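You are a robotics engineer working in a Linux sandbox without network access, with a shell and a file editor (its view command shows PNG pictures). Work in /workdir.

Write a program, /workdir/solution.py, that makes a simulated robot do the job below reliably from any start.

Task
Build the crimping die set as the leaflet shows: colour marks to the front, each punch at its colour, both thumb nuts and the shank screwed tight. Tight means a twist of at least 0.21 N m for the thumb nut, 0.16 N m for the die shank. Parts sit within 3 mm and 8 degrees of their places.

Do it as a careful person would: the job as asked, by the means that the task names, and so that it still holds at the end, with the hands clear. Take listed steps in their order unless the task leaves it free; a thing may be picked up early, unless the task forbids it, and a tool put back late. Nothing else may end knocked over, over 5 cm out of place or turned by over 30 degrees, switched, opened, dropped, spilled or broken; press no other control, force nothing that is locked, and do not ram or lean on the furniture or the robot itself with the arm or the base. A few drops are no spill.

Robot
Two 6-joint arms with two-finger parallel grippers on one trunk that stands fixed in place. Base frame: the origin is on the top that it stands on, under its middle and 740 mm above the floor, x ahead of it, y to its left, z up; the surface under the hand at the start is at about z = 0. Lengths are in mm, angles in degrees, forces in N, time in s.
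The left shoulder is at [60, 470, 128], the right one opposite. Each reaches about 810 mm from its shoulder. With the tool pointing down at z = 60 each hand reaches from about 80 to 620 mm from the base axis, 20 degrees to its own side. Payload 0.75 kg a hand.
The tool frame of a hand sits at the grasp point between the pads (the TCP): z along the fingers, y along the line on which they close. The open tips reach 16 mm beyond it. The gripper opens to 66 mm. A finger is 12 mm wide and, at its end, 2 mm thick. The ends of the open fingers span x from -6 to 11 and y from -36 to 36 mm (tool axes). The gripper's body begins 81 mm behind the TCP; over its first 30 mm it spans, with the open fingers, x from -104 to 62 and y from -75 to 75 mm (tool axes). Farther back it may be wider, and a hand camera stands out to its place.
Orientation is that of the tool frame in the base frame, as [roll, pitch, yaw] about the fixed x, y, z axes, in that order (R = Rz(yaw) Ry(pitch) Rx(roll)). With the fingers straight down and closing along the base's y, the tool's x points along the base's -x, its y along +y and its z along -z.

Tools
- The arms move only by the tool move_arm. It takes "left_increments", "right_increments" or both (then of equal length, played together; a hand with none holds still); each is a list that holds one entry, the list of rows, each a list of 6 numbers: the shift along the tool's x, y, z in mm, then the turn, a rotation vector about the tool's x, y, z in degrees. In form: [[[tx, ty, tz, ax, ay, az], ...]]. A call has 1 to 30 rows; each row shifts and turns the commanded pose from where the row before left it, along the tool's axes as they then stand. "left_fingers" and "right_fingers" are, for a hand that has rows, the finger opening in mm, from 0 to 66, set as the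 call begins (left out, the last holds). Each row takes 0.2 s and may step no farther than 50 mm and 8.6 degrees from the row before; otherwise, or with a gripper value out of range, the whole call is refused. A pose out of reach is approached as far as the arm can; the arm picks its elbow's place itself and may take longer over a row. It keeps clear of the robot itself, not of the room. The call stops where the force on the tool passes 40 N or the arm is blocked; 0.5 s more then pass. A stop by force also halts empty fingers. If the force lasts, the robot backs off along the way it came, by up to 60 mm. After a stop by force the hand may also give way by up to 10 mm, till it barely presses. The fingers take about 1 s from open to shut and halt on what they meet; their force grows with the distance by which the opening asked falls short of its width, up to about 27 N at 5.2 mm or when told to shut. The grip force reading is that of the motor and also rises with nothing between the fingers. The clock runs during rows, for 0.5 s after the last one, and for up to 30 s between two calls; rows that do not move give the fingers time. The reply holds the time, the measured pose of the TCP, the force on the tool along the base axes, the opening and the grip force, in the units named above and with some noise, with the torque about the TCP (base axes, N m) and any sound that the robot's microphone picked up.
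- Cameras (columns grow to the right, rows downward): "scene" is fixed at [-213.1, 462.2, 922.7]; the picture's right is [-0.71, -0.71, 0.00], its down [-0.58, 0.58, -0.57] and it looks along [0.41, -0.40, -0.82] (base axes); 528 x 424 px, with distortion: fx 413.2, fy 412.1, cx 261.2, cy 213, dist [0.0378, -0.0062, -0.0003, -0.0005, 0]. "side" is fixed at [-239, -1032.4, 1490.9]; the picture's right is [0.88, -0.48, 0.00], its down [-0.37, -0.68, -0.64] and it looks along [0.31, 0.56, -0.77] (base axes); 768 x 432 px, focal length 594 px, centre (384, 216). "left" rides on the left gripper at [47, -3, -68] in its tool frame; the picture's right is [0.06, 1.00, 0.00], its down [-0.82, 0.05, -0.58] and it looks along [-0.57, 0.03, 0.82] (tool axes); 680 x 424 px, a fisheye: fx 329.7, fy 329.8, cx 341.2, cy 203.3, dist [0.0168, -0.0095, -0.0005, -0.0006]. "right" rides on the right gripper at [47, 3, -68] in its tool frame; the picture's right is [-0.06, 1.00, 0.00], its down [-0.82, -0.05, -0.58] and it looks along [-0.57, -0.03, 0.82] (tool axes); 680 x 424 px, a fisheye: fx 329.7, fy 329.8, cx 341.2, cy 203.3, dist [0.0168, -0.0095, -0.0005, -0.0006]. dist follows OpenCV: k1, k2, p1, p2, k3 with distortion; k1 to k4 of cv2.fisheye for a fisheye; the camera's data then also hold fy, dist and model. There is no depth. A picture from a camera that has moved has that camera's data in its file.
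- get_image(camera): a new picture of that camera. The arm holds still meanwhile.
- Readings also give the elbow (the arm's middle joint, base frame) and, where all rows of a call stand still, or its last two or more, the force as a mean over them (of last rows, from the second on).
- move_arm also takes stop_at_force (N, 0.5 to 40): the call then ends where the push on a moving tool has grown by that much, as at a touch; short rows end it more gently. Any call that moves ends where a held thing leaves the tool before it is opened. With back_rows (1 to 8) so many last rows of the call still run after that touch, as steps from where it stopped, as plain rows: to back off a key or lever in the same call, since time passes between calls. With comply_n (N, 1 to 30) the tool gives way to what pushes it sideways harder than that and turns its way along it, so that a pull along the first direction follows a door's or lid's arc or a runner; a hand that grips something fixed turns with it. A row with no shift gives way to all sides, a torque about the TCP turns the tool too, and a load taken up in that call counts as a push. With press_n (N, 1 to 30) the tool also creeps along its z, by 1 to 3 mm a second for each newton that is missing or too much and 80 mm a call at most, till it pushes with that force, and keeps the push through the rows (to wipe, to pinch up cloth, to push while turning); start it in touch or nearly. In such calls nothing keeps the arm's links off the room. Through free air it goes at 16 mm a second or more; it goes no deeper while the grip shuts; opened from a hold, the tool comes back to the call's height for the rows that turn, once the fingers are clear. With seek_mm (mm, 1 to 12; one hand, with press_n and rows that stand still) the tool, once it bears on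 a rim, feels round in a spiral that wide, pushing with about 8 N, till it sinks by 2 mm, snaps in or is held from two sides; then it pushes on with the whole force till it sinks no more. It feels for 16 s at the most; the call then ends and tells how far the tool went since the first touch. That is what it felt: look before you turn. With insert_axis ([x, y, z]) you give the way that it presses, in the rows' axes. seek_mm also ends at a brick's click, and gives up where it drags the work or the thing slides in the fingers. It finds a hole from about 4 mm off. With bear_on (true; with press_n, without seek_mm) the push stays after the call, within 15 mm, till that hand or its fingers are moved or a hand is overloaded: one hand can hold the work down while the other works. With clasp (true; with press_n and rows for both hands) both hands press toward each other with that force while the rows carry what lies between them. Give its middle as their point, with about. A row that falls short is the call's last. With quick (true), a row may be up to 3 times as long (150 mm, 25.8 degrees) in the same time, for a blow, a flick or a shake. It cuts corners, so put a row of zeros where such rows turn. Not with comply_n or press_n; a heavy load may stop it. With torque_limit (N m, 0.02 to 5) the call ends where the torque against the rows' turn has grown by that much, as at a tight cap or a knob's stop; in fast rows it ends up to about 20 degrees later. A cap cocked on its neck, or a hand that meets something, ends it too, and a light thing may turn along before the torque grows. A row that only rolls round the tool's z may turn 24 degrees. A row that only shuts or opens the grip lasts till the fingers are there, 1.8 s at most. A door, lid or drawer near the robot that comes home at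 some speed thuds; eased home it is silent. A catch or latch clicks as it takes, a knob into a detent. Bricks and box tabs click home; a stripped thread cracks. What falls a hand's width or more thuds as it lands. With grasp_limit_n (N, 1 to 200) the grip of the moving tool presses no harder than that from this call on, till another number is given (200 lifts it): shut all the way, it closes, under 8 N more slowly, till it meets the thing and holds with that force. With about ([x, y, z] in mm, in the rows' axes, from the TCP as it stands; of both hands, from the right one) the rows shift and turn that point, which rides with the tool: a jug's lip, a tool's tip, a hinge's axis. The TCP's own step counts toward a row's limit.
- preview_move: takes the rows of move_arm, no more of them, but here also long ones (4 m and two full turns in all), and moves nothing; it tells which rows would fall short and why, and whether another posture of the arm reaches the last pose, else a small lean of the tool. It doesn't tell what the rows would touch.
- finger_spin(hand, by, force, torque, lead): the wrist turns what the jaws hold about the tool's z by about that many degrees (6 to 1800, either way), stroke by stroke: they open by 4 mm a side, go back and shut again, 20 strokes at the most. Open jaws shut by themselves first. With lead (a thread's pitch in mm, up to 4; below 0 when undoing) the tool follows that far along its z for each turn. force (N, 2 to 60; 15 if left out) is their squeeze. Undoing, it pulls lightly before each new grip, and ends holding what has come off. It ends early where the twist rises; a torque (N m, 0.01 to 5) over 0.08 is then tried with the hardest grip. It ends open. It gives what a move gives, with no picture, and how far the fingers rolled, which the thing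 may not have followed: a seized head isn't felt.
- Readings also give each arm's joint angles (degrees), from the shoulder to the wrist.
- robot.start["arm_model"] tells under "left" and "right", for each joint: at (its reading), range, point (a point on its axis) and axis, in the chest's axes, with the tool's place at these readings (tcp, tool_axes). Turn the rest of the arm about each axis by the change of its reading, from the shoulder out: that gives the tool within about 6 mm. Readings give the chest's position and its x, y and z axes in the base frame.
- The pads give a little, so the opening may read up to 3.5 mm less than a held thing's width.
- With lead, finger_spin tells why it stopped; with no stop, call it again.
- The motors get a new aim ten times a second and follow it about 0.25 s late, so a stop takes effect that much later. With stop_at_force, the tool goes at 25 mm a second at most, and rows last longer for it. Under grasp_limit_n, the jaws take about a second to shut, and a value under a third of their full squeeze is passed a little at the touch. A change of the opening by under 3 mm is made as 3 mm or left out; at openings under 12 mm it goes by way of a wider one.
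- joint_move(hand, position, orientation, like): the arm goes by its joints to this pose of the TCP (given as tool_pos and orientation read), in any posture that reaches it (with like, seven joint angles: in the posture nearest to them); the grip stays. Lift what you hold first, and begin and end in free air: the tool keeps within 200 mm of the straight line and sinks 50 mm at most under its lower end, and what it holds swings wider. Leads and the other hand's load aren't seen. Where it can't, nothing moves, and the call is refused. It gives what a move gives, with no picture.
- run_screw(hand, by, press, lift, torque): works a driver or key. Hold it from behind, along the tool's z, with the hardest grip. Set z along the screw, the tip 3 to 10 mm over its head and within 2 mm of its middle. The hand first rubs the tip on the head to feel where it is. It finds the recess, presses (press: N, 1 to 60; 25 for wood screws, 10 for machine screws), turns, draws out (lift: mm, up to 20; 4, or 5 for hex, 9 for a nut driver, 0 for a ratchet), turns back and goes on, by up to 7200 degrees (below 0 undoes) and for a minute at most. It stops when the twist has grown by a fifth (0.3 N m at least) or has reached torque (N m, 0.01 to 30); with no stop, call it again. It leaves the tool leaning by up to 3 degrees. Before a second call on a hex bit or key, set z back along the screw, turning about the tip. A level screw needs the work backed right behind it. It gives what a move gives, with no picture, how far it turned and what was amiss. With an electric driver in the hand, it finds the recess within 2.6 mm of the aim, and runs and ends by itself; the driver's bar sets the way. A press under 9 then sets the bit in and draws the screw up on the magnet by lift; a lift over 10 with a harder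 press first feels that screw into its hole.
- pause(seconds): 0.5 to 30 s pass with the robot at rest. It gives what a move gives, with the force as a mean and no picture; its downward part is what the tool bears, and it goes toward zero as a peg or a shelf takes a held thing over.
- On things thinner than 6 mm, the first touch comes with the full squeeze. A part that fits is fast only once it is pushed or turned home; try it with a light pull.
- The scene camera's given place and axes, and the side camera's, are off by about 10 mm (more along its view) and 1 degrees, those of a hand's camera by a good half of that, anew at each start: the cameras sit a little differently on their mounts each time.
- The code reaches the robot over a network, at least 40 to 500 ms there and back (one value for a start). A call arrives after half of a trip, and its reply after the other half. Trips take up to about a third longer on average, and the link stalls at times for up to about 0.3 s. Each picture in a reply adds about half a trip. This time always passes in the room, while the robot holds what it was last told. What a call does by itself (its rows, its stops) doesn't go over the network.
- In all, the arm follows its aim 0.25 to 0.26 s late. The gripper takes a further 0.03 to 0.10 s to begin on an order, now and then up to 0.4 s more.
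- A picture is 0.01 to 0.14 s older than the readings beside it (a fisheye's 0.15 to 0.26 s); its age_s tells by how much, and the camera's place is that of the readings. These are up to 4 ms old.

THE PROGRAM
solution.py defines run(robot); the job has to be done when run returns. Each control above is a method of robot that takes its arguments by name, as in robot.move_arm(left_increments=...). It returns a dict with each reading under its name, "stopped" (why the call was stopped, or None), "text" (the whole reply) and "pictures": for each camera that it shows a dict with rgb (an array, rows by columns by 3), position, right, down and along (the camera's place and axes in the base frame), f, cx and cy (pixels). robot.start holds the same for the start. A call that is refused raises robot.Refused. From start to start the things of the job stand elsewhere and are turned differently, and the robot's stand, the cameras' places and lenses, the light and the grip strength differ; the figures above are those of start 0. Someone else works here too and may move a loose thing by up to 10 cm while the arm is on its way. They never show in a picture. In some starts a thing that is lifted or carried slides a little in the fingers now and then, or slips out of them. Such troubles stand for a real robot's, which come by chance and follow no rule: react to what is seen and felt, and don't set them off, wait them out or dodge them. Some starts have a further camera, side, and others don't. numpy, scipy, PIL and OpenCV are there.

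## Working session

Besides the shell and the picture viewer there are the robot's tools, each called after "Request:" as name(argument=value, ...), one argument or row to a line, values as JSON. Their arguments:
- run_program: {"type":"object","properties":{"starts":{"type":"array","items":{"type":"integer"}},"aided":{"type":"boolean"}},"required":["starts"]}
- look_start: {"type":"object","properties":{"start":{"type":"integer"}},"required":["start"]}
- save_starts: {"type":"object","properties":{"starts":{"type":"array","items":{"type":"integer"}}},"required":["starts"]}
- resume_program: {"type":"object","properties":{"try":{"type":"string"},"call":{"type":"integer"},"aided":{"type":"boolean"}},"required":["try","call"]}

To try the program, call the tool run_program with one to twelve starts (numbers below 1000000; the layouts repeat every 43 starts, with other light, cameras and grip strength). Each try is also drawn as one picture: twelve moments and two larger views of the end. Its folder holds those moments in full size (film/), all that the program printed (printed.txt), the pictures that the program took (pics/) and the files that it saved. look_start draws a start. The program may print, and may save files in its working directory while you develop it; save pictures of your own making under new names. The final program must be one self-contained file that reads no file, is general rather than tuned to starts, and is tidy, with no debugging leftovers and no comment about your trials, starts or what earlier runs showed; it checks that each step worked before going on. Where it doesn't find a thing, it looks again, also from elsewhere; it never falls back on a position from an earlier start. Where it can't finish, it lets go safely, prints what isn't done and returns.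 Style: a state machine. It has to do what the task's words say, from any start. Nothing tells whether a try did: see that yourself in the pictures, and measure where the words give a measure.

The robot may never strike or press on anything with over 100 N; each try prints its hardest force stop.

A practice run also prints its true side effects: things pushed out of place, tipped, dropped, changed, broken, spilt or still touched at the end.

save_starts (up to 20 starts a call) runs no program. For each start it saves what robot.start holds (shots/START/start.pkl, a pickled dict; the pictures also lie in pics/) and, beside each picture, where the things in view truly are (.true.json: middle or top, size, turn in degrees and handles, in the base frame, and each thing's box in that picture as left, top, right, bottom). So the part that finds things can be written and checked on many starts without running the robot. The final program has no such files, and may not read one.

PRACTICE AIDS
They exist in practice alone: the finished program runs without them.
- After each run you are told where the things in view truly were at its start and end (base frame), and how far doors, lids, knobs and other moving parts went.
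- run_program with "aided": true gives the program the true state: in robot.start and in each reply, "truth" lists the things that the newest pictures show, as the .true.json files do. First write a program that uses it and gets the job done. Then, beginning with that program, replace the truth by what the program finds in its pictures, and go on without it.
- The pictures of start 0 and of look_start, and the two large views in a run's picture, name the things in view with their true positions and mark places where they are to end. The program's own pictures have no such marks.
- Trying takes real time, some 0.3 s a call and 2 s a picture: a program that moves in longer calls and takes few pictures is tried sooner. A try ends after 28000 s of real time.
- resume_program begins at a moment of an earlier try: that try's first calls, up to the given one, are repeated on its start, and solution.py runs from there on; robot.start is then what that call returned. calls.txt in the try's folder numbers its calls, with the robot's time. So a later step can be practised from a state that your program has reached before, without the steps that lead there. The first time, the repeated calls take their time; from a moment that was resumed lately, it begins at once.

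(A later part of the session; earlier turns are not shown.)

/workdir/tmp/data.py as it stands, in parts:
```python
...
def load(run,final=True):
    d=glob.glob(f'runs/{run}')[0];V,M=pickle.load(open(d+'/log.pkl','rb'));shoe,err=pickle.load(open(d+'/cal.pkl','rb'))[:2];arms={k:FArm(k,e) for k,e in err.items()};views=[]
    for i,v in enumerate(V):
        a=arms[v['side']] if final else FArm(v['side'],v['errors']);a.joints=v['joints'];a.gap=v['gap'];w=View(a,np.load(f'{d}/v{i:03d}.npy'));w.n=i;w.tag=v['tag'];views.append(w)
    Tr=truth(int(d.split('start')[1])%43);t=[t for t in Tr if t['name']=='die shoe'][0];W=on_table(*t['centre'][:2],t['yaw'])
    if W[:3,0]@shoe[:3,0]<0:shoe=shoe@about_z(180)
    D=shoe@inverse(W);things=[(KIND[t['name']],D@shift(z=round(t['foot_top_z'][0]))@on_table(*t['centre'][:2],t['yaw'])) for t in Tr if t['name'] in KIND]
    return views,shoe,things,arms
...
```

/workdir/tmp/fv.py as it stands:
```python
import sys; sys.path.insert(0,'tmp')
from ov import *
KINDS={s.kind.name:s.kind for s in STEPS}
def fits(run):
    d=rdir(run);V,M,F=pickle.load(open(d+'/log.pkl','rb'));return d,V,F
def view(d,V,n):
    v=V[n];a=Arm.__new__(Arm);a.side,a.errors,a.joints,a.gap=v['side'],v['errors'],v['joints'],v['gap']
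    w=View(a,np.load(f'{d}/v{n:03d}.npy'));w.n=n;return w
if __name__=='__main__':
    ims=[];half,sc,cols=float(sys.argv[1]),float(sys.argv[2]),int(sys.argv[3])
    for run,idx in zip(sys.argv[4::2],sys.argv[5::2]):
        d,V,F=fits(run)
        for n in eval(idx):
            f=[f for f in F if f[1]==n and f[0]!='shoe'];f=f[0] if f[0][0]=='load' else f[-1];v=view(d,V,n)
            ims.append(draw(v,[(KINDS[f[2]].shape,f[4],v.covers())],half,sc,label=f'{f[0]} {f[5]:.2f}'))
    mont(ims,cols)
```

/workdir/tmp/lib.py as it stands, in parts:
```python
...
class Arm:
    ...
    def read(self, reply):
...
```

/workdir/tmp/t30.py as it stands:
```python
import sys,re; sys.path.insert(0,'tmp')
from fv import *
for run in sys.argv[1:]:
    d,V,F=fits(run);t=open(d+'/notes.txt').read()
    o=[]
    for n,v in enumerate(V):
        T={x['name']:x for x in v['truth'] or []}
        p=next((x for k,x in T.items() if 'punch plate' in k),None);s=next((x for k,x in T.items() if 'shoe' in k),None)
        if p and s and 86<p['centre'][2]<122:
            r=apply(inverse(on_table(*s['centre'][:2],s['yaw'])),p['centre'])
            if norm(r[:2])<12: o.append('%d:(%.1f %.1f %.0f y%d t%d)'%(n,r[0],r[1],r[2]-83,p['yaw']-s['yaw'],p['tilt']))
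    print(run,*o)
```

Request:
run_program(
  starts=[16,21,22,23,24,25],
  aided=true,
)

```text
start 16: the program ran to its end; ended at 1921 s after 1221 calls; force stops 0; side effects: none; picture: runs/046_start16/film.png
truly, at the start (base frame, mm): die shoe middle [206.0, -79.0, 63.0], turned -163.0 degrees; anvil middle [275.0, 409.0, 12.0], turned 174.0 degrees; strip guide middle [111.0, 284.0, 10.0], turned 101.0 degrees; stop post middle [129.0, 169.0, 20.0], turned -19.0 degrees; die spring middle [175.0, 361.0, 25.0], turned 82.0 degrees; guide bush middle [24.0, 90.0, 14.0], turned -105.0 degrees; strip guide middle [238.0, 56.0, 10.0], turned 108.0 degrees; stop post middle [195.0, 126.0, 20.0], turned -159.0 degrees; die spring middle [219.0, 238.0, 25.0], turned -47.0 degrees; guide bush middle [292.0, 328.0, 14.0], turned 161.0 degrees; punch plate middle [356.0, 154.0, 6.0], turned -84.0 degrees; wire punch middle [141.0, -284.0, 26.0], turned -105.0 degrees; sleeve punch middle [162.0, -203.0, 26.0], turned -105.0 degrees; trim punch middle [152.0, -244.0, 26.0], turned -105.0 degrees; top plate middle [368.0, -256.0, 11.0], turned -91.0 degrees; thumb nut middle [243.0, -195.0, 8.0], turned -84.0 degrees
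truly, at the end (base frame, mm): die shoe middle [206.0, -79.0, 63.0], turned -163.0 degrees; anvil middle [206.0, -79.0, 34.0], turned 17.0 degrees; strip guide middle [195.0, -43.0, 32.0], turned 16.0 degrees; stop post middle [160.0, -93.0, 42.0], turned -108.0 degrees; die spring middle [134.0, -102.0, 47.0], turned -163.0 degrees; guide bush middle [134.0, -101.0, 86.0], turned -163.0 degrees; strip guide middle [218.0, -115.0, 32.0], turned 17.0 degrees; stop post middle [252.0, -65.0, 42.0], turned -69.0 degrees; die spring middle [278.0, -57.0, 47.0], turned -108.0 degrees; guide bush middle [279.0, -56.0, 86.0], turned 107.0 degrees; punch plate middle [206.0, -77.0, 83.0], turned -163.0 degrees; wire punch middle [229.0, -70.0, 77.0], turned -102.0 degrees; trim punch middle [183.0, -84.0, 77.0], turned -149.0 degrees; top plate middle [207.0, -79.0, 110.0], turned -163.0 degrees; thumb nut middle [279.0, -56.0, 117.0], turned -56.0 degrees; thumb nut middle [134.0, -101.0, 117.0], turned 146.0 degrees
The die set is built.

start 21: the program ran to its end; ended at 1901 s after 1307 calls; force stops 0; side effects: none; picture: runs/046_start21/film.png
truly, at the start (base frame, mm): die shoe middle [307.0, -45.0, 63.0], turned -99.0 degrees; anvil middle [144.0, 57.0, 12.0], turned 150.0 degrees; strip guide middle [439.0, 319.0, 10.0], turned -25.0 degrees; stop post middle [305.0, 419.0, 20.0], turned -36.0 degrees; die spring middle [375.0, 123.0, 25.0], turned -167.0 degrees; guide bush middle [515.0, 345.0, 14.0], turned -36.0 degrees; strip guide middle [202.0, 357.0, 10.0], turned 59.0 degrees; stop post middle [263.0, 165.0, 20.0], turned -117.0 degrees; die spring middle [174.0, 261.0, 25.0], turned 22.0 degrees; guide bush middle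 [210.0, 192.0, 14.0], turned -171.0 degrees; punch plate middle [474.0, 148.0, 6.0], turned 91.0 degrees; wire punch middle [158.0, -280.0, 26.0], turned -55.0 degrees; sleeve punch middle [110.0, -211.0, 26.0], turned -55.0 degrees; trim punch middle [134.0, -246.0, 26.0], turned -55.0 degrees; top plate middle [436.0, -196.0, 11.0], turned -87.0 degrees; thumb nut middle [309.0, -273.0, 8.0], turned 108.0 degrees
truly, at the end (base frame, mm): die shoe middle [307.0, -45.0, 63.0], turned -99.0 degrees; anvil middle [308.0, -45.0, 34.0], turned 82.0 degrees; strip guide middle [270.0, -39.0, 32.0], turned -99.0 degrees; stop post middle [314.0, 2.0, 42.0], turned 62.0 degrees; die spring middle [319.0, 29.0, 47.0], turned 126.0 degrees; guide bush middle [296.0, -120.0, 86.0], turned -110.0 degrees; strip guide middle [345.0, -51.0, 32.0], turned -98.0 degrees; stop post middle [300.0, -93.0, 42.0], turned -178.0 degrees; die spring middle [296.0, -119.0, 47.0], turned 99.0 degrees; guide bush middle [319.0, 30.0, 86.0], turned -160.0 degrees; punch plate middle [306.0, -45.0, 83.0], turned -99.0 degrees; wire punch middle [310.0, -21.0, 77.0], turned -64.0 degrees; sleeve punch middle [306.0, -45.0, 77.0], turned -53.0 degrees; trim punch middle [302.0, -69.0, 77.0], turned -53.0 degrees; top plate middle [308.0, -45.0, 110.0], turned -98.0 degrees; thumb nut middle [296.0, -120.0, 117.0], turned 139.0 degrees
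The die set is built.

start 22: the program ran to its end; ended at 2124 s after 1398 calls; force stops 0; side effects: none; picture: runs/046_start22/film.png
truly, at the start (base frame, mm): die shoe middle [280.0, -40.0, 63.0], turned -91.0 degrees; anvil middle [128.0, 150.0, 12.0], turned -63.0 degrees; strip guide middle [119.0, 42.0, 10.0], turned 173.0 degrees; stop post middle [260.0, 177.0, 20.0], turned -99.0 degrees; die spring middle [283.0, 330.0, 25.0], turned -58.0 degrees; guide bush middle [148.0, 267.0, 14.0], turned -26.0 degrees; strip guide middle [445.0, 343.0, 10.0], turned 107.0 degrees; stop post middle [369.0, 220.0, 20.0], turned 122.0 degrees; die spring middle [375.0, 404.0, 25.0], turned -26.0 degrees; guide bush middle [181.0, 334.0, 14.0], turned -1.0 degrees; punch plate middle [430.0, 73.0, 6.0], turned 89.0 degrees; wire punch middle [146.0, -274.0, 26.0], turned -104.0 degrees; sleeve punch middle [166.0, -192.0, 26.0], turned -104.0 degrees; trim punch middle [156.0, -233.0, 26.0], turned -104.0 degrees; top plate middle [435.0, -233.0, 11.0], turned -81.0 degrees; thumb nut middle [297.0, -200.0, 8.0], turned -114.0 degrees
truly, at the end (base frame, mm): die shoe middle [280.0, -40.0, 63.0], turned -91.0 degrees; anvil middle [280.0, -41.0, 34.0], turned -91.0 degrees; strip guide middle [318.0, -40.0, 32.0], turned -91.0 degrees; stop post middle [281.0, 8.0, 42.0], turned 45.0 degrees; die spring middle [282.0, 36.0, 47.0], turned -120.0 degrees; guide bush middle [281.0, 36.0, 86.0], turned -2.0 degrees; strip guide middle [242.0, -39.0, 32.0], turned 89.0 degrees; stop post middle [279.0, -88.0, 42.0], turned 60.0 degrees; die spring middle [279.0, -117.0, 47.0], turned -120.0 degrees; guide bush middle [279.0, -116.0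, 86.0], turned -136.0 degrees; punch plate middle [281.0, -39.0, 83.0], turned -90.0 degrees; wire punch middle [281.0, -16.0, 77.0], turned -105.0 degrees; sleeve punch middle [280.0, -40.0, 77.0], turned -91.0 degrees; trim punch middle [281.0, -63.0, 77.0], turned -88.0 degrees; top plate middle [280.0, -40.0, 110.0], turned -91.0 degrees; thumb nut middle [281.0, 36.0, 117.0], turned -3.0 degrees
insert: the anvil sticks 1 mm beside its seat and 4 mm over it
approach: the strip guide is not where it was
insert: the punch plate sticks 2 mm beside its seat and 13 mm over it
approach: the right arm was stopped
The die set is built.

start 23: the program ran to its end; ended at 2027 s after 1345 calls; force stops 0; side effects: none; picture: runs/046_start23/film.png
truly, at the start (base frame, mm): die shoe middle [255.0, -45.0, 63.0], turned -87.0 degrees; anvil middle [317.0, 305.0, 12.0], turned 92.0 degrees; strip guide middle [9.0, 292.0, 10.0], turned -70.0 degrees; stop post middle [341.0, 85.0, 20.0], turned 87.0 degrees; die spring middle [381.0, 220.0, 25.0], turned -86.0 degrees; guide bush middle [496.0, 275.0, 14.0], turned -114.0 degrees; strip guide middle [225.0, 111.0, 10.0], turned 44.0 degrees; stop post middle [131.0, 187.0, 20.0], turned 167.0 degrees; die spring middle [99.0, 226.0, 25.0], turned -89.0 degrees; guide bush middle [53.0, 137.0, 14.0], turned -30.0 degrees; punch plate middle [398.0, 70.0, 6.0], turned -90.0 degrees; wire punch middle [174.0, -279.0, 26.0], turned -61.0 degrees; sleeve punch middle [133.0, -206.0, 26.0], turned -61.0 degrees; trim punch middle [153.0, -242.0, 26.0], turned -61.0 degrees; top plate middle [382.0, -173.0, 11.0], turned -90.0 degrees; thumb nut middle [247.0, -199.0, 8.0], turned -122.0 degrees
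truly, at the end (base frame, mm): die shoe middle [256.0, -45.0, 63.0], turned -87.0 degrees; anvil middle [256.0, -45.0, 34.0], turned 93.0 degrees; strip guide middle [294.0, -43.0, 32.0], turned -87.0 degrees; stop post middle [258.0, -94.0, 42.0], turned 47.0 degrees; die spring middle [259.0, -121.0, 47.0], turned -89.0 degrees; guide bush middle [252.0, 30.0, 86.0], turned -177.0 degrees; strip guide middle [218.0, -48.0, 32.0], turned -87.0 degrees; stop post middle [254.0, 2.0, 42.0], turned -25.0 degrees; die spring middle [252.0, 30.0, 47.0], turned -99.0 degrees; guide bush middle [260.0, -122.0, 86.0], turned -42.0 degrees; punch plate middle [256.0, -47.0, 83.0], turned -87.0 degrees; wire punch middle [254.0, -24.0, 77.0], turned -105.0 degrees; sleeve punch middle [257.0, -47.0, 77.0], turned -42.0 degrees; trim punch middle [258.0, -72.0, 77.0], turned -43.0 degrees; top plate middle [256.0, -46.0, 110.0], turned -87.0 degrees; thumb nut middle [252.0, 30.0, 117.0], turned -67.0 degrees
approach: the guide bush is not where it was
approach: the red punch lies otherwise than planned
approach: the yellow punch lies otherwise than planned
insert: the yellow punch sticks 11 mm beside its seat and -0 mm over it
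insert: the yellow punch sticks 1 mm beside its seat and 33 mm over it
lift: the right arm was stopped
The die set is built.

start 24: the program ran to its end; ended at 2198 s after 1346 calls; force stops 0; side effects: none; picture: runs/046_start24/film.png
truly, at the start (base frame, mm): die shoe middle [240.0, -155.0, 63.0], turned -16.0 degrees; anvil middle [307.0, 12.0, 12.0], turned -24.0 degrees; strip guide middle [296.0, 365.0, 10.0], turned 6.0 degrees; stop post middle [193.0, 101.0, 20.0], turned -123.0 degrees; die spring middle [268.0, 83.0, 25.0], turned -74.0 degrees; guide bush middle [283.0, 148.0, 14.0], turned 128.0 degrees; strip guide middle [499.0, 306.0, 10.0], turned -160.0 degrees; stop post middle [343.0, 200.0, 20.0], turned 94.0 degrees; die spring middle [416.0, 242.0, 25.0], turned 75.0 degrees; guide bush middle [420.0, 130.0, 14.0], turned 43.0 degrees; punch plate middle [459.0, -8.0, 6.0], turned -78.0 degrees; wire punch middle [285.0, -437.0, 26.0], turned -96.0 degrees; sleeve punch middle [293.0, -354.0, 26.0], turned -96.0 degrees; trim punch middle [289.0, -395.0, 26.0], turned -96.0 degrees; top plate middle [558.0, -327.0, 11.0], turned -79.0 degrees; thumb nut middle [442.0, -224.0, 8.0], turned -157.0 degrees
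truly, at the end (base frame, mm): die shoe middle [240.0, -155.0, 63.0], turned -16.0 degrees; anvil middle [240.0, -154.0, 34.0], turned -16.0 degrees; strip guide middle [251.0, -118.0, 32.0], turned -16.0 degrees; stop post middle [286.0, -168.0, 42.0], turned 147.0 degrees; die spring middle [313.0, -175.0, 47.0], turned -132.0 degrees; guide bush middle [314.0, -176.0, 86.0], turned 82.0 degrees; strip guide middle [229.0, -191.0, 32.0], turned 163.0 degrees; stop post middle [194.0, -141.0, 42.0], turned -138.0 degrees; die spring middle [167.0, -133.0, 47.0], turned 30.0 degrees; guide bush middle [167.0, -134.0, 86.0], turned 22.0 degrees; punch plate middle [241.0, -155.0, 83.0], turned -16.0 degrees; wire punch middle [218.0, -148.0, 77.0], turned -38.0 degrees; sleeve punch middle [241.0, -155.0, 77.0], turned -142.0 degrees; trim punch middle [264.0, -161.0, 77.0], turned -130.0 degrees; top plate middle [240.0, -154.0, 110.0], turned 164.0 degrees; thumb nut middle [167.0, -134.0, 117.0], turned -121.0 degrees
The die set is built.

start 25: the program ran to its end; ended at 1980 s after 1427 calls; force stops 0; side effects: none; picture: runs/046_start25/film.png
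truly, at the start (base frame, mm): die shoe middle [158.0, -134.0, 63.0], turned -91.0 degrees; anvil middle [416.0, -148.0, 12.0], turned -153.0 degrees; strip guide middle [348.0, -4.0, 10.0], turned -60.0 degrees; stop post middle [451.0, 351.0, 20.0], turned -91.0 degrees; die spring middle [252.0, 324.0, 25.0], turned 178.0 degrees; guide bush middle [207.0, 40.0, 14.0], turned -33.0 degrees; strip guide middle [270.0, -193.0, 10.0], turned 146.0 degrees; stop post middle [108.0, 175.0, 20.0], turned -33.0 degrees; die spring middle [378.0, 210.0, 25.0], turned -81.0 degrees; guide bush middle [265.0, 240.0, 14.0], turned -37.0 degrees; punch plate middle [439.0, 25.0, 6.0], turned -84.0 degrees; wire punch middle [258.0, -344.0, 26.0], turned -111.0 degrees; sleeve punch middle [288.0, -266.0, 26.0], turned -111.0 degrees; trim punch middle [273.0, -305.0, 26.0], turned -111.0 degrees; top plate middle [442.0, -333.0, 11.0], turned 85.0 degrees; thumb nut middle [376.0, -320.0, 8.0], turned -65.0 degrees
truly, at the end (base frame, mm): die shoe middle [158.0, -134.0, 63.0], turned -91.0 degrees; anvil middle [158.0, -133.0, 34.0], turned -91.0 degrees; strip guide middle [120.0, -133.0, 32.0], turned -91.0 degrees; stop post middle [158.0, -182.0, 42.0], turned 167.0 degrees; die spring middle [160.0, -58.0, 47.0], turned 149.0 degrees; guide bush middle [159.0, -57.0, 86.0], turned -37.0 degrees; strip guide middle [196.0, -133.0, 32.0], turned -90.0 degrees; stop post middle [158.0, -86.0, 42.0], turned -47.0 degrees; die spring middle [156.0, -209.0, 47.0], turned -46.0 degrees; guide bush middle [157.0, -209.0, 86.0], turned -104.0 degrees; punch plate middle [158.0, -133.0, 83.0], turned -91.0 degrees; wire punch middle [158.0, -109.0, 77.0], turned -66.0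 degrees; sleeve punch middle [158.0, -133.0, 77.0], turned -67.0 degrees; trim punch middle [157.0, -157.0, 77.0], turned -52.0 degrees; top plate middle [158.0, -133.0, 110.0], turned 89.0 degrees; thumb nut middle [157.0, -210.0, 117.0], turned -12.0 degrees
approach: the strip guide is not where it was
insert: the punch plate sticks 3 mm beside its seat and 23 mm over it
insert: the punch plate sticks 2 mm beside its seat and 24 mm over it
insert: the punch plate sticks 3 mm beside its seat and 24 mm over it
The die set is built.
```

```bash
cd /workdir && cat > tmp/chk.py <<'E'
import sys,pickle,glob,re
for d in sorted(sum((glob.glob(f'runs/{r}*') for r in sys.argv[1:]),[])):
    V=pickle.load(open(d+'/log.pkl','rb'))[0];t=open(d+'/notes.txt').read()
    last={}
    for v in V[-3:]:
        for x in v['truth'] or []:
            if 'shank' in x['name'] or 'nut' in x['name']: last[x['name'],round(x['centre'][0]/20),round(x['centre'][1]/20)]=x['centre'][2]
    tw=[max(map(float,m.replace('\n',' ').split()))/10 for m in re.findall(r'  tighten \S+ \[(.*?)\]',t,re.S)]
    print(d[5:],[(k[0][-4:],z) for k,z in last.items()],'twist',[round(x,2) for x in tw])
E
python tmp/chk.py 042 045 046; echo; tac runs/046_start25/notes.txt | sed '/^plan punch plate/q' | tac | sed '/^plan red/q' | grep 'plan\|rub\|left\|TROUBLE\|shoe\|lower' | cut -c1-140; python tmp/t30.py 046_start25 046_start22;  awk '/^plan red/{f=1} /^plan green/{f=0} f' runs/046_start23/notes.txt | grep -v '^found\|^==\|close\|  shoe' | cut -c1-190
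```

```text
042_start10 [(' nut', 117.0)] twist [0.37, 0.36, 0.28]
042_start11 [(' nut', 117.0)] twist [0.28, 0.39, 0.41, 0.27]
042_start12 [(' nut', 117.0)] twist [0.29, 0.32, 0.36, 0.3]
042_start13 [(' nut', 117.0)] twist [0.39, 0.39, 0.27]
042_start14 [(' nut', 8.0)] twist []
042_start15 [(' nut', 8.0)] twist []
045_start14 [(' nut', 117.0)] twist [0.37, 0.27, 0.38, 0.42]
045_start16 [(' nut', 8.0)] twist []
045_start17 [(' nut', 117.0)] twist [0.21, 0.35, 0.28, 0.36, 0.29]
045_start18 [(' nut', 117.0)] twist [0.29, 0.34, 0.36, 0.29]
045_start19 [(' nut', 117.0)] twist [0.43, 0.36, 0.28]
045_start20 [(' nut', 117.0)] twist [0.38, 0.2, 0.32, 0.3]
046_start16 [(' nut', 117.0)] twist [0.32, 0.35, 0.43]
046_start21 [(' nut', 117.0)] twist [0.34, 0.18, 0.34, 0.29]
046_start22 [(' nut', 117.0)] twist [0.32, 0.32, 0.3]
046_start23 [(' nut', 117.0)] twist [0.32, 0.35, 0.27]
046_start24 [(' nut', 117.0)] twist [0.34, 0.25, 0.15, 0.34, 0.31]
046_start25 [(' nut', 117.0)] twist [0.38, 0.36, 0.28]

plan punch plate upright [ 304. -132.] right 0.14 None [ 153.  -133.3   77. ] [ 74.5   4.1 111.3   1.   63.2 -17.9]
   lower g0.7/8.4:2 g0.8/1.4:2 g0.2/-0.6:1
  shoe 132 0.67 315 [ 0.5  1.  -0.2  0.2 -0.1 -0. ]
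  shoe 133 0.68 376 [ 0.1 -0.1  1.9 -0.   0.2  0.1]
   lower g0.9/14.2:-1 n0.9/7.2:-1 g1.0/0.6:-0
  rub 1.28 23.11
   lower n1.2/26.1:3 g1.2/26.1:11
  left 1.15 23.14
  rub 1.86 17.61
   lower n0.3/14.3:0 g0.4/7.5:-0 g0.5/5.2:0 g0.7/3.8:7
  left 0.74 1.06
  shoe 138 0.73 254 [-0.6 -0.4 -0.2 -0.1  0.2  0.1]
plan red punch upright [ 253.6 -344.4] right 0.00 None [ 153.7 -109.3   55. ] [ 75.2   7.2 104.6   1.   66.7  -2.4]
046_start25 113:(-2.0 -0.0 33 y1 t1) 114:(-3.0 -0.1 23 y1 t1) 115:(-4.0 -0.1 23 y1 t1) 119:(-1.0 1.0 31 y1 t1) 120:(-4.0 -0.1 23 y1 t1) 121:(-4.0 -0.1 22 y1 t0) 125:(-1.0 -0.0 31 y0 t1) 126:(-3.0 -0.1 23 y0 t1) 127:(-4.0 -0.1 23 y0 t1) 135:(0.0 0.0 33 y0 t1) 136:(-2.0 -0.0 22 y0 t1)
046_start22 113:(1.0 1.0 30 y0 t1) 114:(1.0 0.0 15 y0 t6) 115:(1.0 0.0 15 y0 t7) 116:(2.0 1.0 13 y0 t8) 117:(1.0 1.0 13 y0 t8) 121:(0.0 0.0 31 y0 t2)
plan red punch upright [ 183.5 -289.9] right 0.00 None [260.7 -20.5  55. ] [65.7 29.3 71.1  0.4 81.   6.3]
  part 109 red punch upright 0.91 0.92 36 [-2.9 12.2 -0.1  0.1 -0.   0. ]
TROUBLE the red punch lies otherwise than planned
plan red punch upright [ 180.6 -277.7] right 0.05 None [260.7 -20.5  55. ] [65.7 29.3 71.1  0.4 81.   6.3]
  part 110 red punch upright 0.95 0.89 35 [-0.2 -0.2  0.2  0.   0.  -0. ]
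  part 111 red punch upright 0.96 0.86 36 [-0.6  0.1  0.5  0.   0.  -0. ]
   lower g1.1/6.1:2 g0.3/2.6:1 g0.5/0.7:2
  gap [3.  6.9 4.1 0.8 0.4 3.1] 15.40 16.71 33.40 [ 0.5 -0.1 -0.1 -0.1  0.2 -0.7]
  load 112 1.51 0.81 1.51 0.81 31 [ 0.2  0.1  0.4 -0.1 -0.6 -0. ]
  load 113 1.40 0.70 1.40 0.70 30 [-0.3  0.1  0.9 -0.1  1.8 -0. ]
  seated 113 punch plate 0.97 140 [ 0.1  0.   0.9  0.4 -0.1]
  load 114 1.27 0.57 1.27 0.57 30 [-0.3 -0.1  0.5 -1.  -0.6  0. ]
  seated 114 punch plate 0.82 125 [ 0.1  0.   0.   0.1 -0.1]
   lower g0.7/32.9:1 g0.5/31.2:2 g0.5/28.1:1 g0.4/21.6:3 g0.6/15.2:2 g0.7/8.7:2 g0.5/4.9:1 g0.6/2.9:2 g0.8/-0.4:5
  load hidden 115
  left 0.77 -3.43
  seated 116 red punch 0.88 25 [ 0.1 -0.2 -1.5  0.4 -0.1]
plan yellow punch upright [ 140.8 -214.2] right 0.04 None [261.7 -45.   55. ] [ 64.6  24.8  78.6   0.4  78.1 -25.3]
  part 117 yellow punch upright 0.91 0.91 35 [-1.7  9.1  1.4 -0.1  0.  -0. ]
TROUBLE the yellow punch lies otherwise than planned
plan yellow punch upright [ 139.1 -205. ] right 0.04 None [261.7 -45.   55. ] [ 64.6  24.8  78.6   0.4  78.1 -25.3]
  part 118 yellow punch upright 0.95 0.94 35 [ 0.1  0.1 -0.5  0.  -0.  -0. ]
  part 119 yellow punch upright 0.91 0.94 35 [-0.1  0.1  0.3  0.  -0.1 -0. ]
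   lower g0.2/6.5:2 g0.2/3.6:2 g0.4/1.1:1 g0.3/-2.2:2
  gap [2.8 6.2 4.2 1.1 0.4 3.1] 15.60 16.71 32.40 [ 0.6  0.9  2.4 -0.1  0.2 -0.6]
  load 120 1.02 0.74 1.02 0.74 35 [-0.1  0.2  0.9  1.   2.4 -0. ]
  load 121 1.24 0.86 1.24 0.86 35 [-0.2  0.1  0.4  0.4  0.8 -0. ]
  seated 121 punch plate 0.82 98 [ 0.3  0.1  0.6  0.  -0.1]
  load 122 1.09 0.71 1.09 0.71 34 [-0.2 -0.   0.4 -0.4 -0.9  0. ]
  seated 122 punch plate 0.76 93 [ 0.3  0.   0.1 -0.1 -0.4]
   lower g1.2/34.6:1 g1.2/32.2:2 g1.0/29.6:2 g0.4/23.0:1 g0.5/17.3:2 g0.6/10.0:2 g0.5/7.4:1 g0.8/4.1:2 g0.8/3.7:11
  load 123 0.87 0.56 0.89 0.87 15 [ -2.2  -0.    2.4  -0.1 -12.7   0. ]
  left 11.16 -0.12
TROUBLE the yellow punch sticks 11 mm beside its seat and -0 mm over it
  load 124 1.31 0.64 1.31 0.64 28 [ 3.1  0.  -3.3  0.8  1.4  0.1]
  seated 124 punch plate 0.76 105 [ 0.2  0.1 -0.  -0.  -0.4]
  load 125 1.18 0.57 1.18 0.57 30 [-0.1  0.1  0.2 -1.7  0.8 -0.2]
  seated 125 punch plate 0.69 90 [ 0.8  0.1  0.1 -0.1 -0.5]
   lower g0.7/35.8:11
  load 126 1.26 0.60 1.26 0.60 30 [-0.   0.  -0.2  0.2  0.8  0. ]
  left 0.57 32.99
  rub 0.44 32.99
   lower n0.5/36.0:6 g0.3/36.0:8
  load 127 1.31 0.67 1.31 0.67 30 [-0.2 -0.   0.3  0.2  1.6  0. ]
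  left 1.28 32.67
TROUBLE the yellow punch sticks 1 mm beside its seat and 33 mm over it
  load 128 1.16 0.65 1.16 0.65 31 [-0.1 -0.1  0.2  1.   1.1  0.1]
  seated 128 punch plate 0.70 99 [ 0.3  0.1  0.5 -0.  -0.1]
  load 129 1.24 0.70 1.24 0.70 30 [-0.3 -0.   0.4 -0.1  1.  -0. ]
  seated 129 punch plate 0.73 83 [ 0.2 -0.  -0.3 -0.1 -0.6]
   lower g0.1/33.8:1 g0.5/31.6:2 g1.2/29.6:2 g1.5/24.4:3 g1.4/18.7:2 g1.2/10.8:2 g1.3/8.2:2 g1.0/5.4:2 g1.2/3.8:5 g1.2/3.7:13
  load 130 1.46 0.95 1.46 0.95 22 [ 0.4  0.1 -0.9 -0.1  0.7 -0. ]
  left 0.47 1.62
  seated 131 yellow punch 0.92 25 [-0.4  0.1 -0.3 -0.6  0.2]
```

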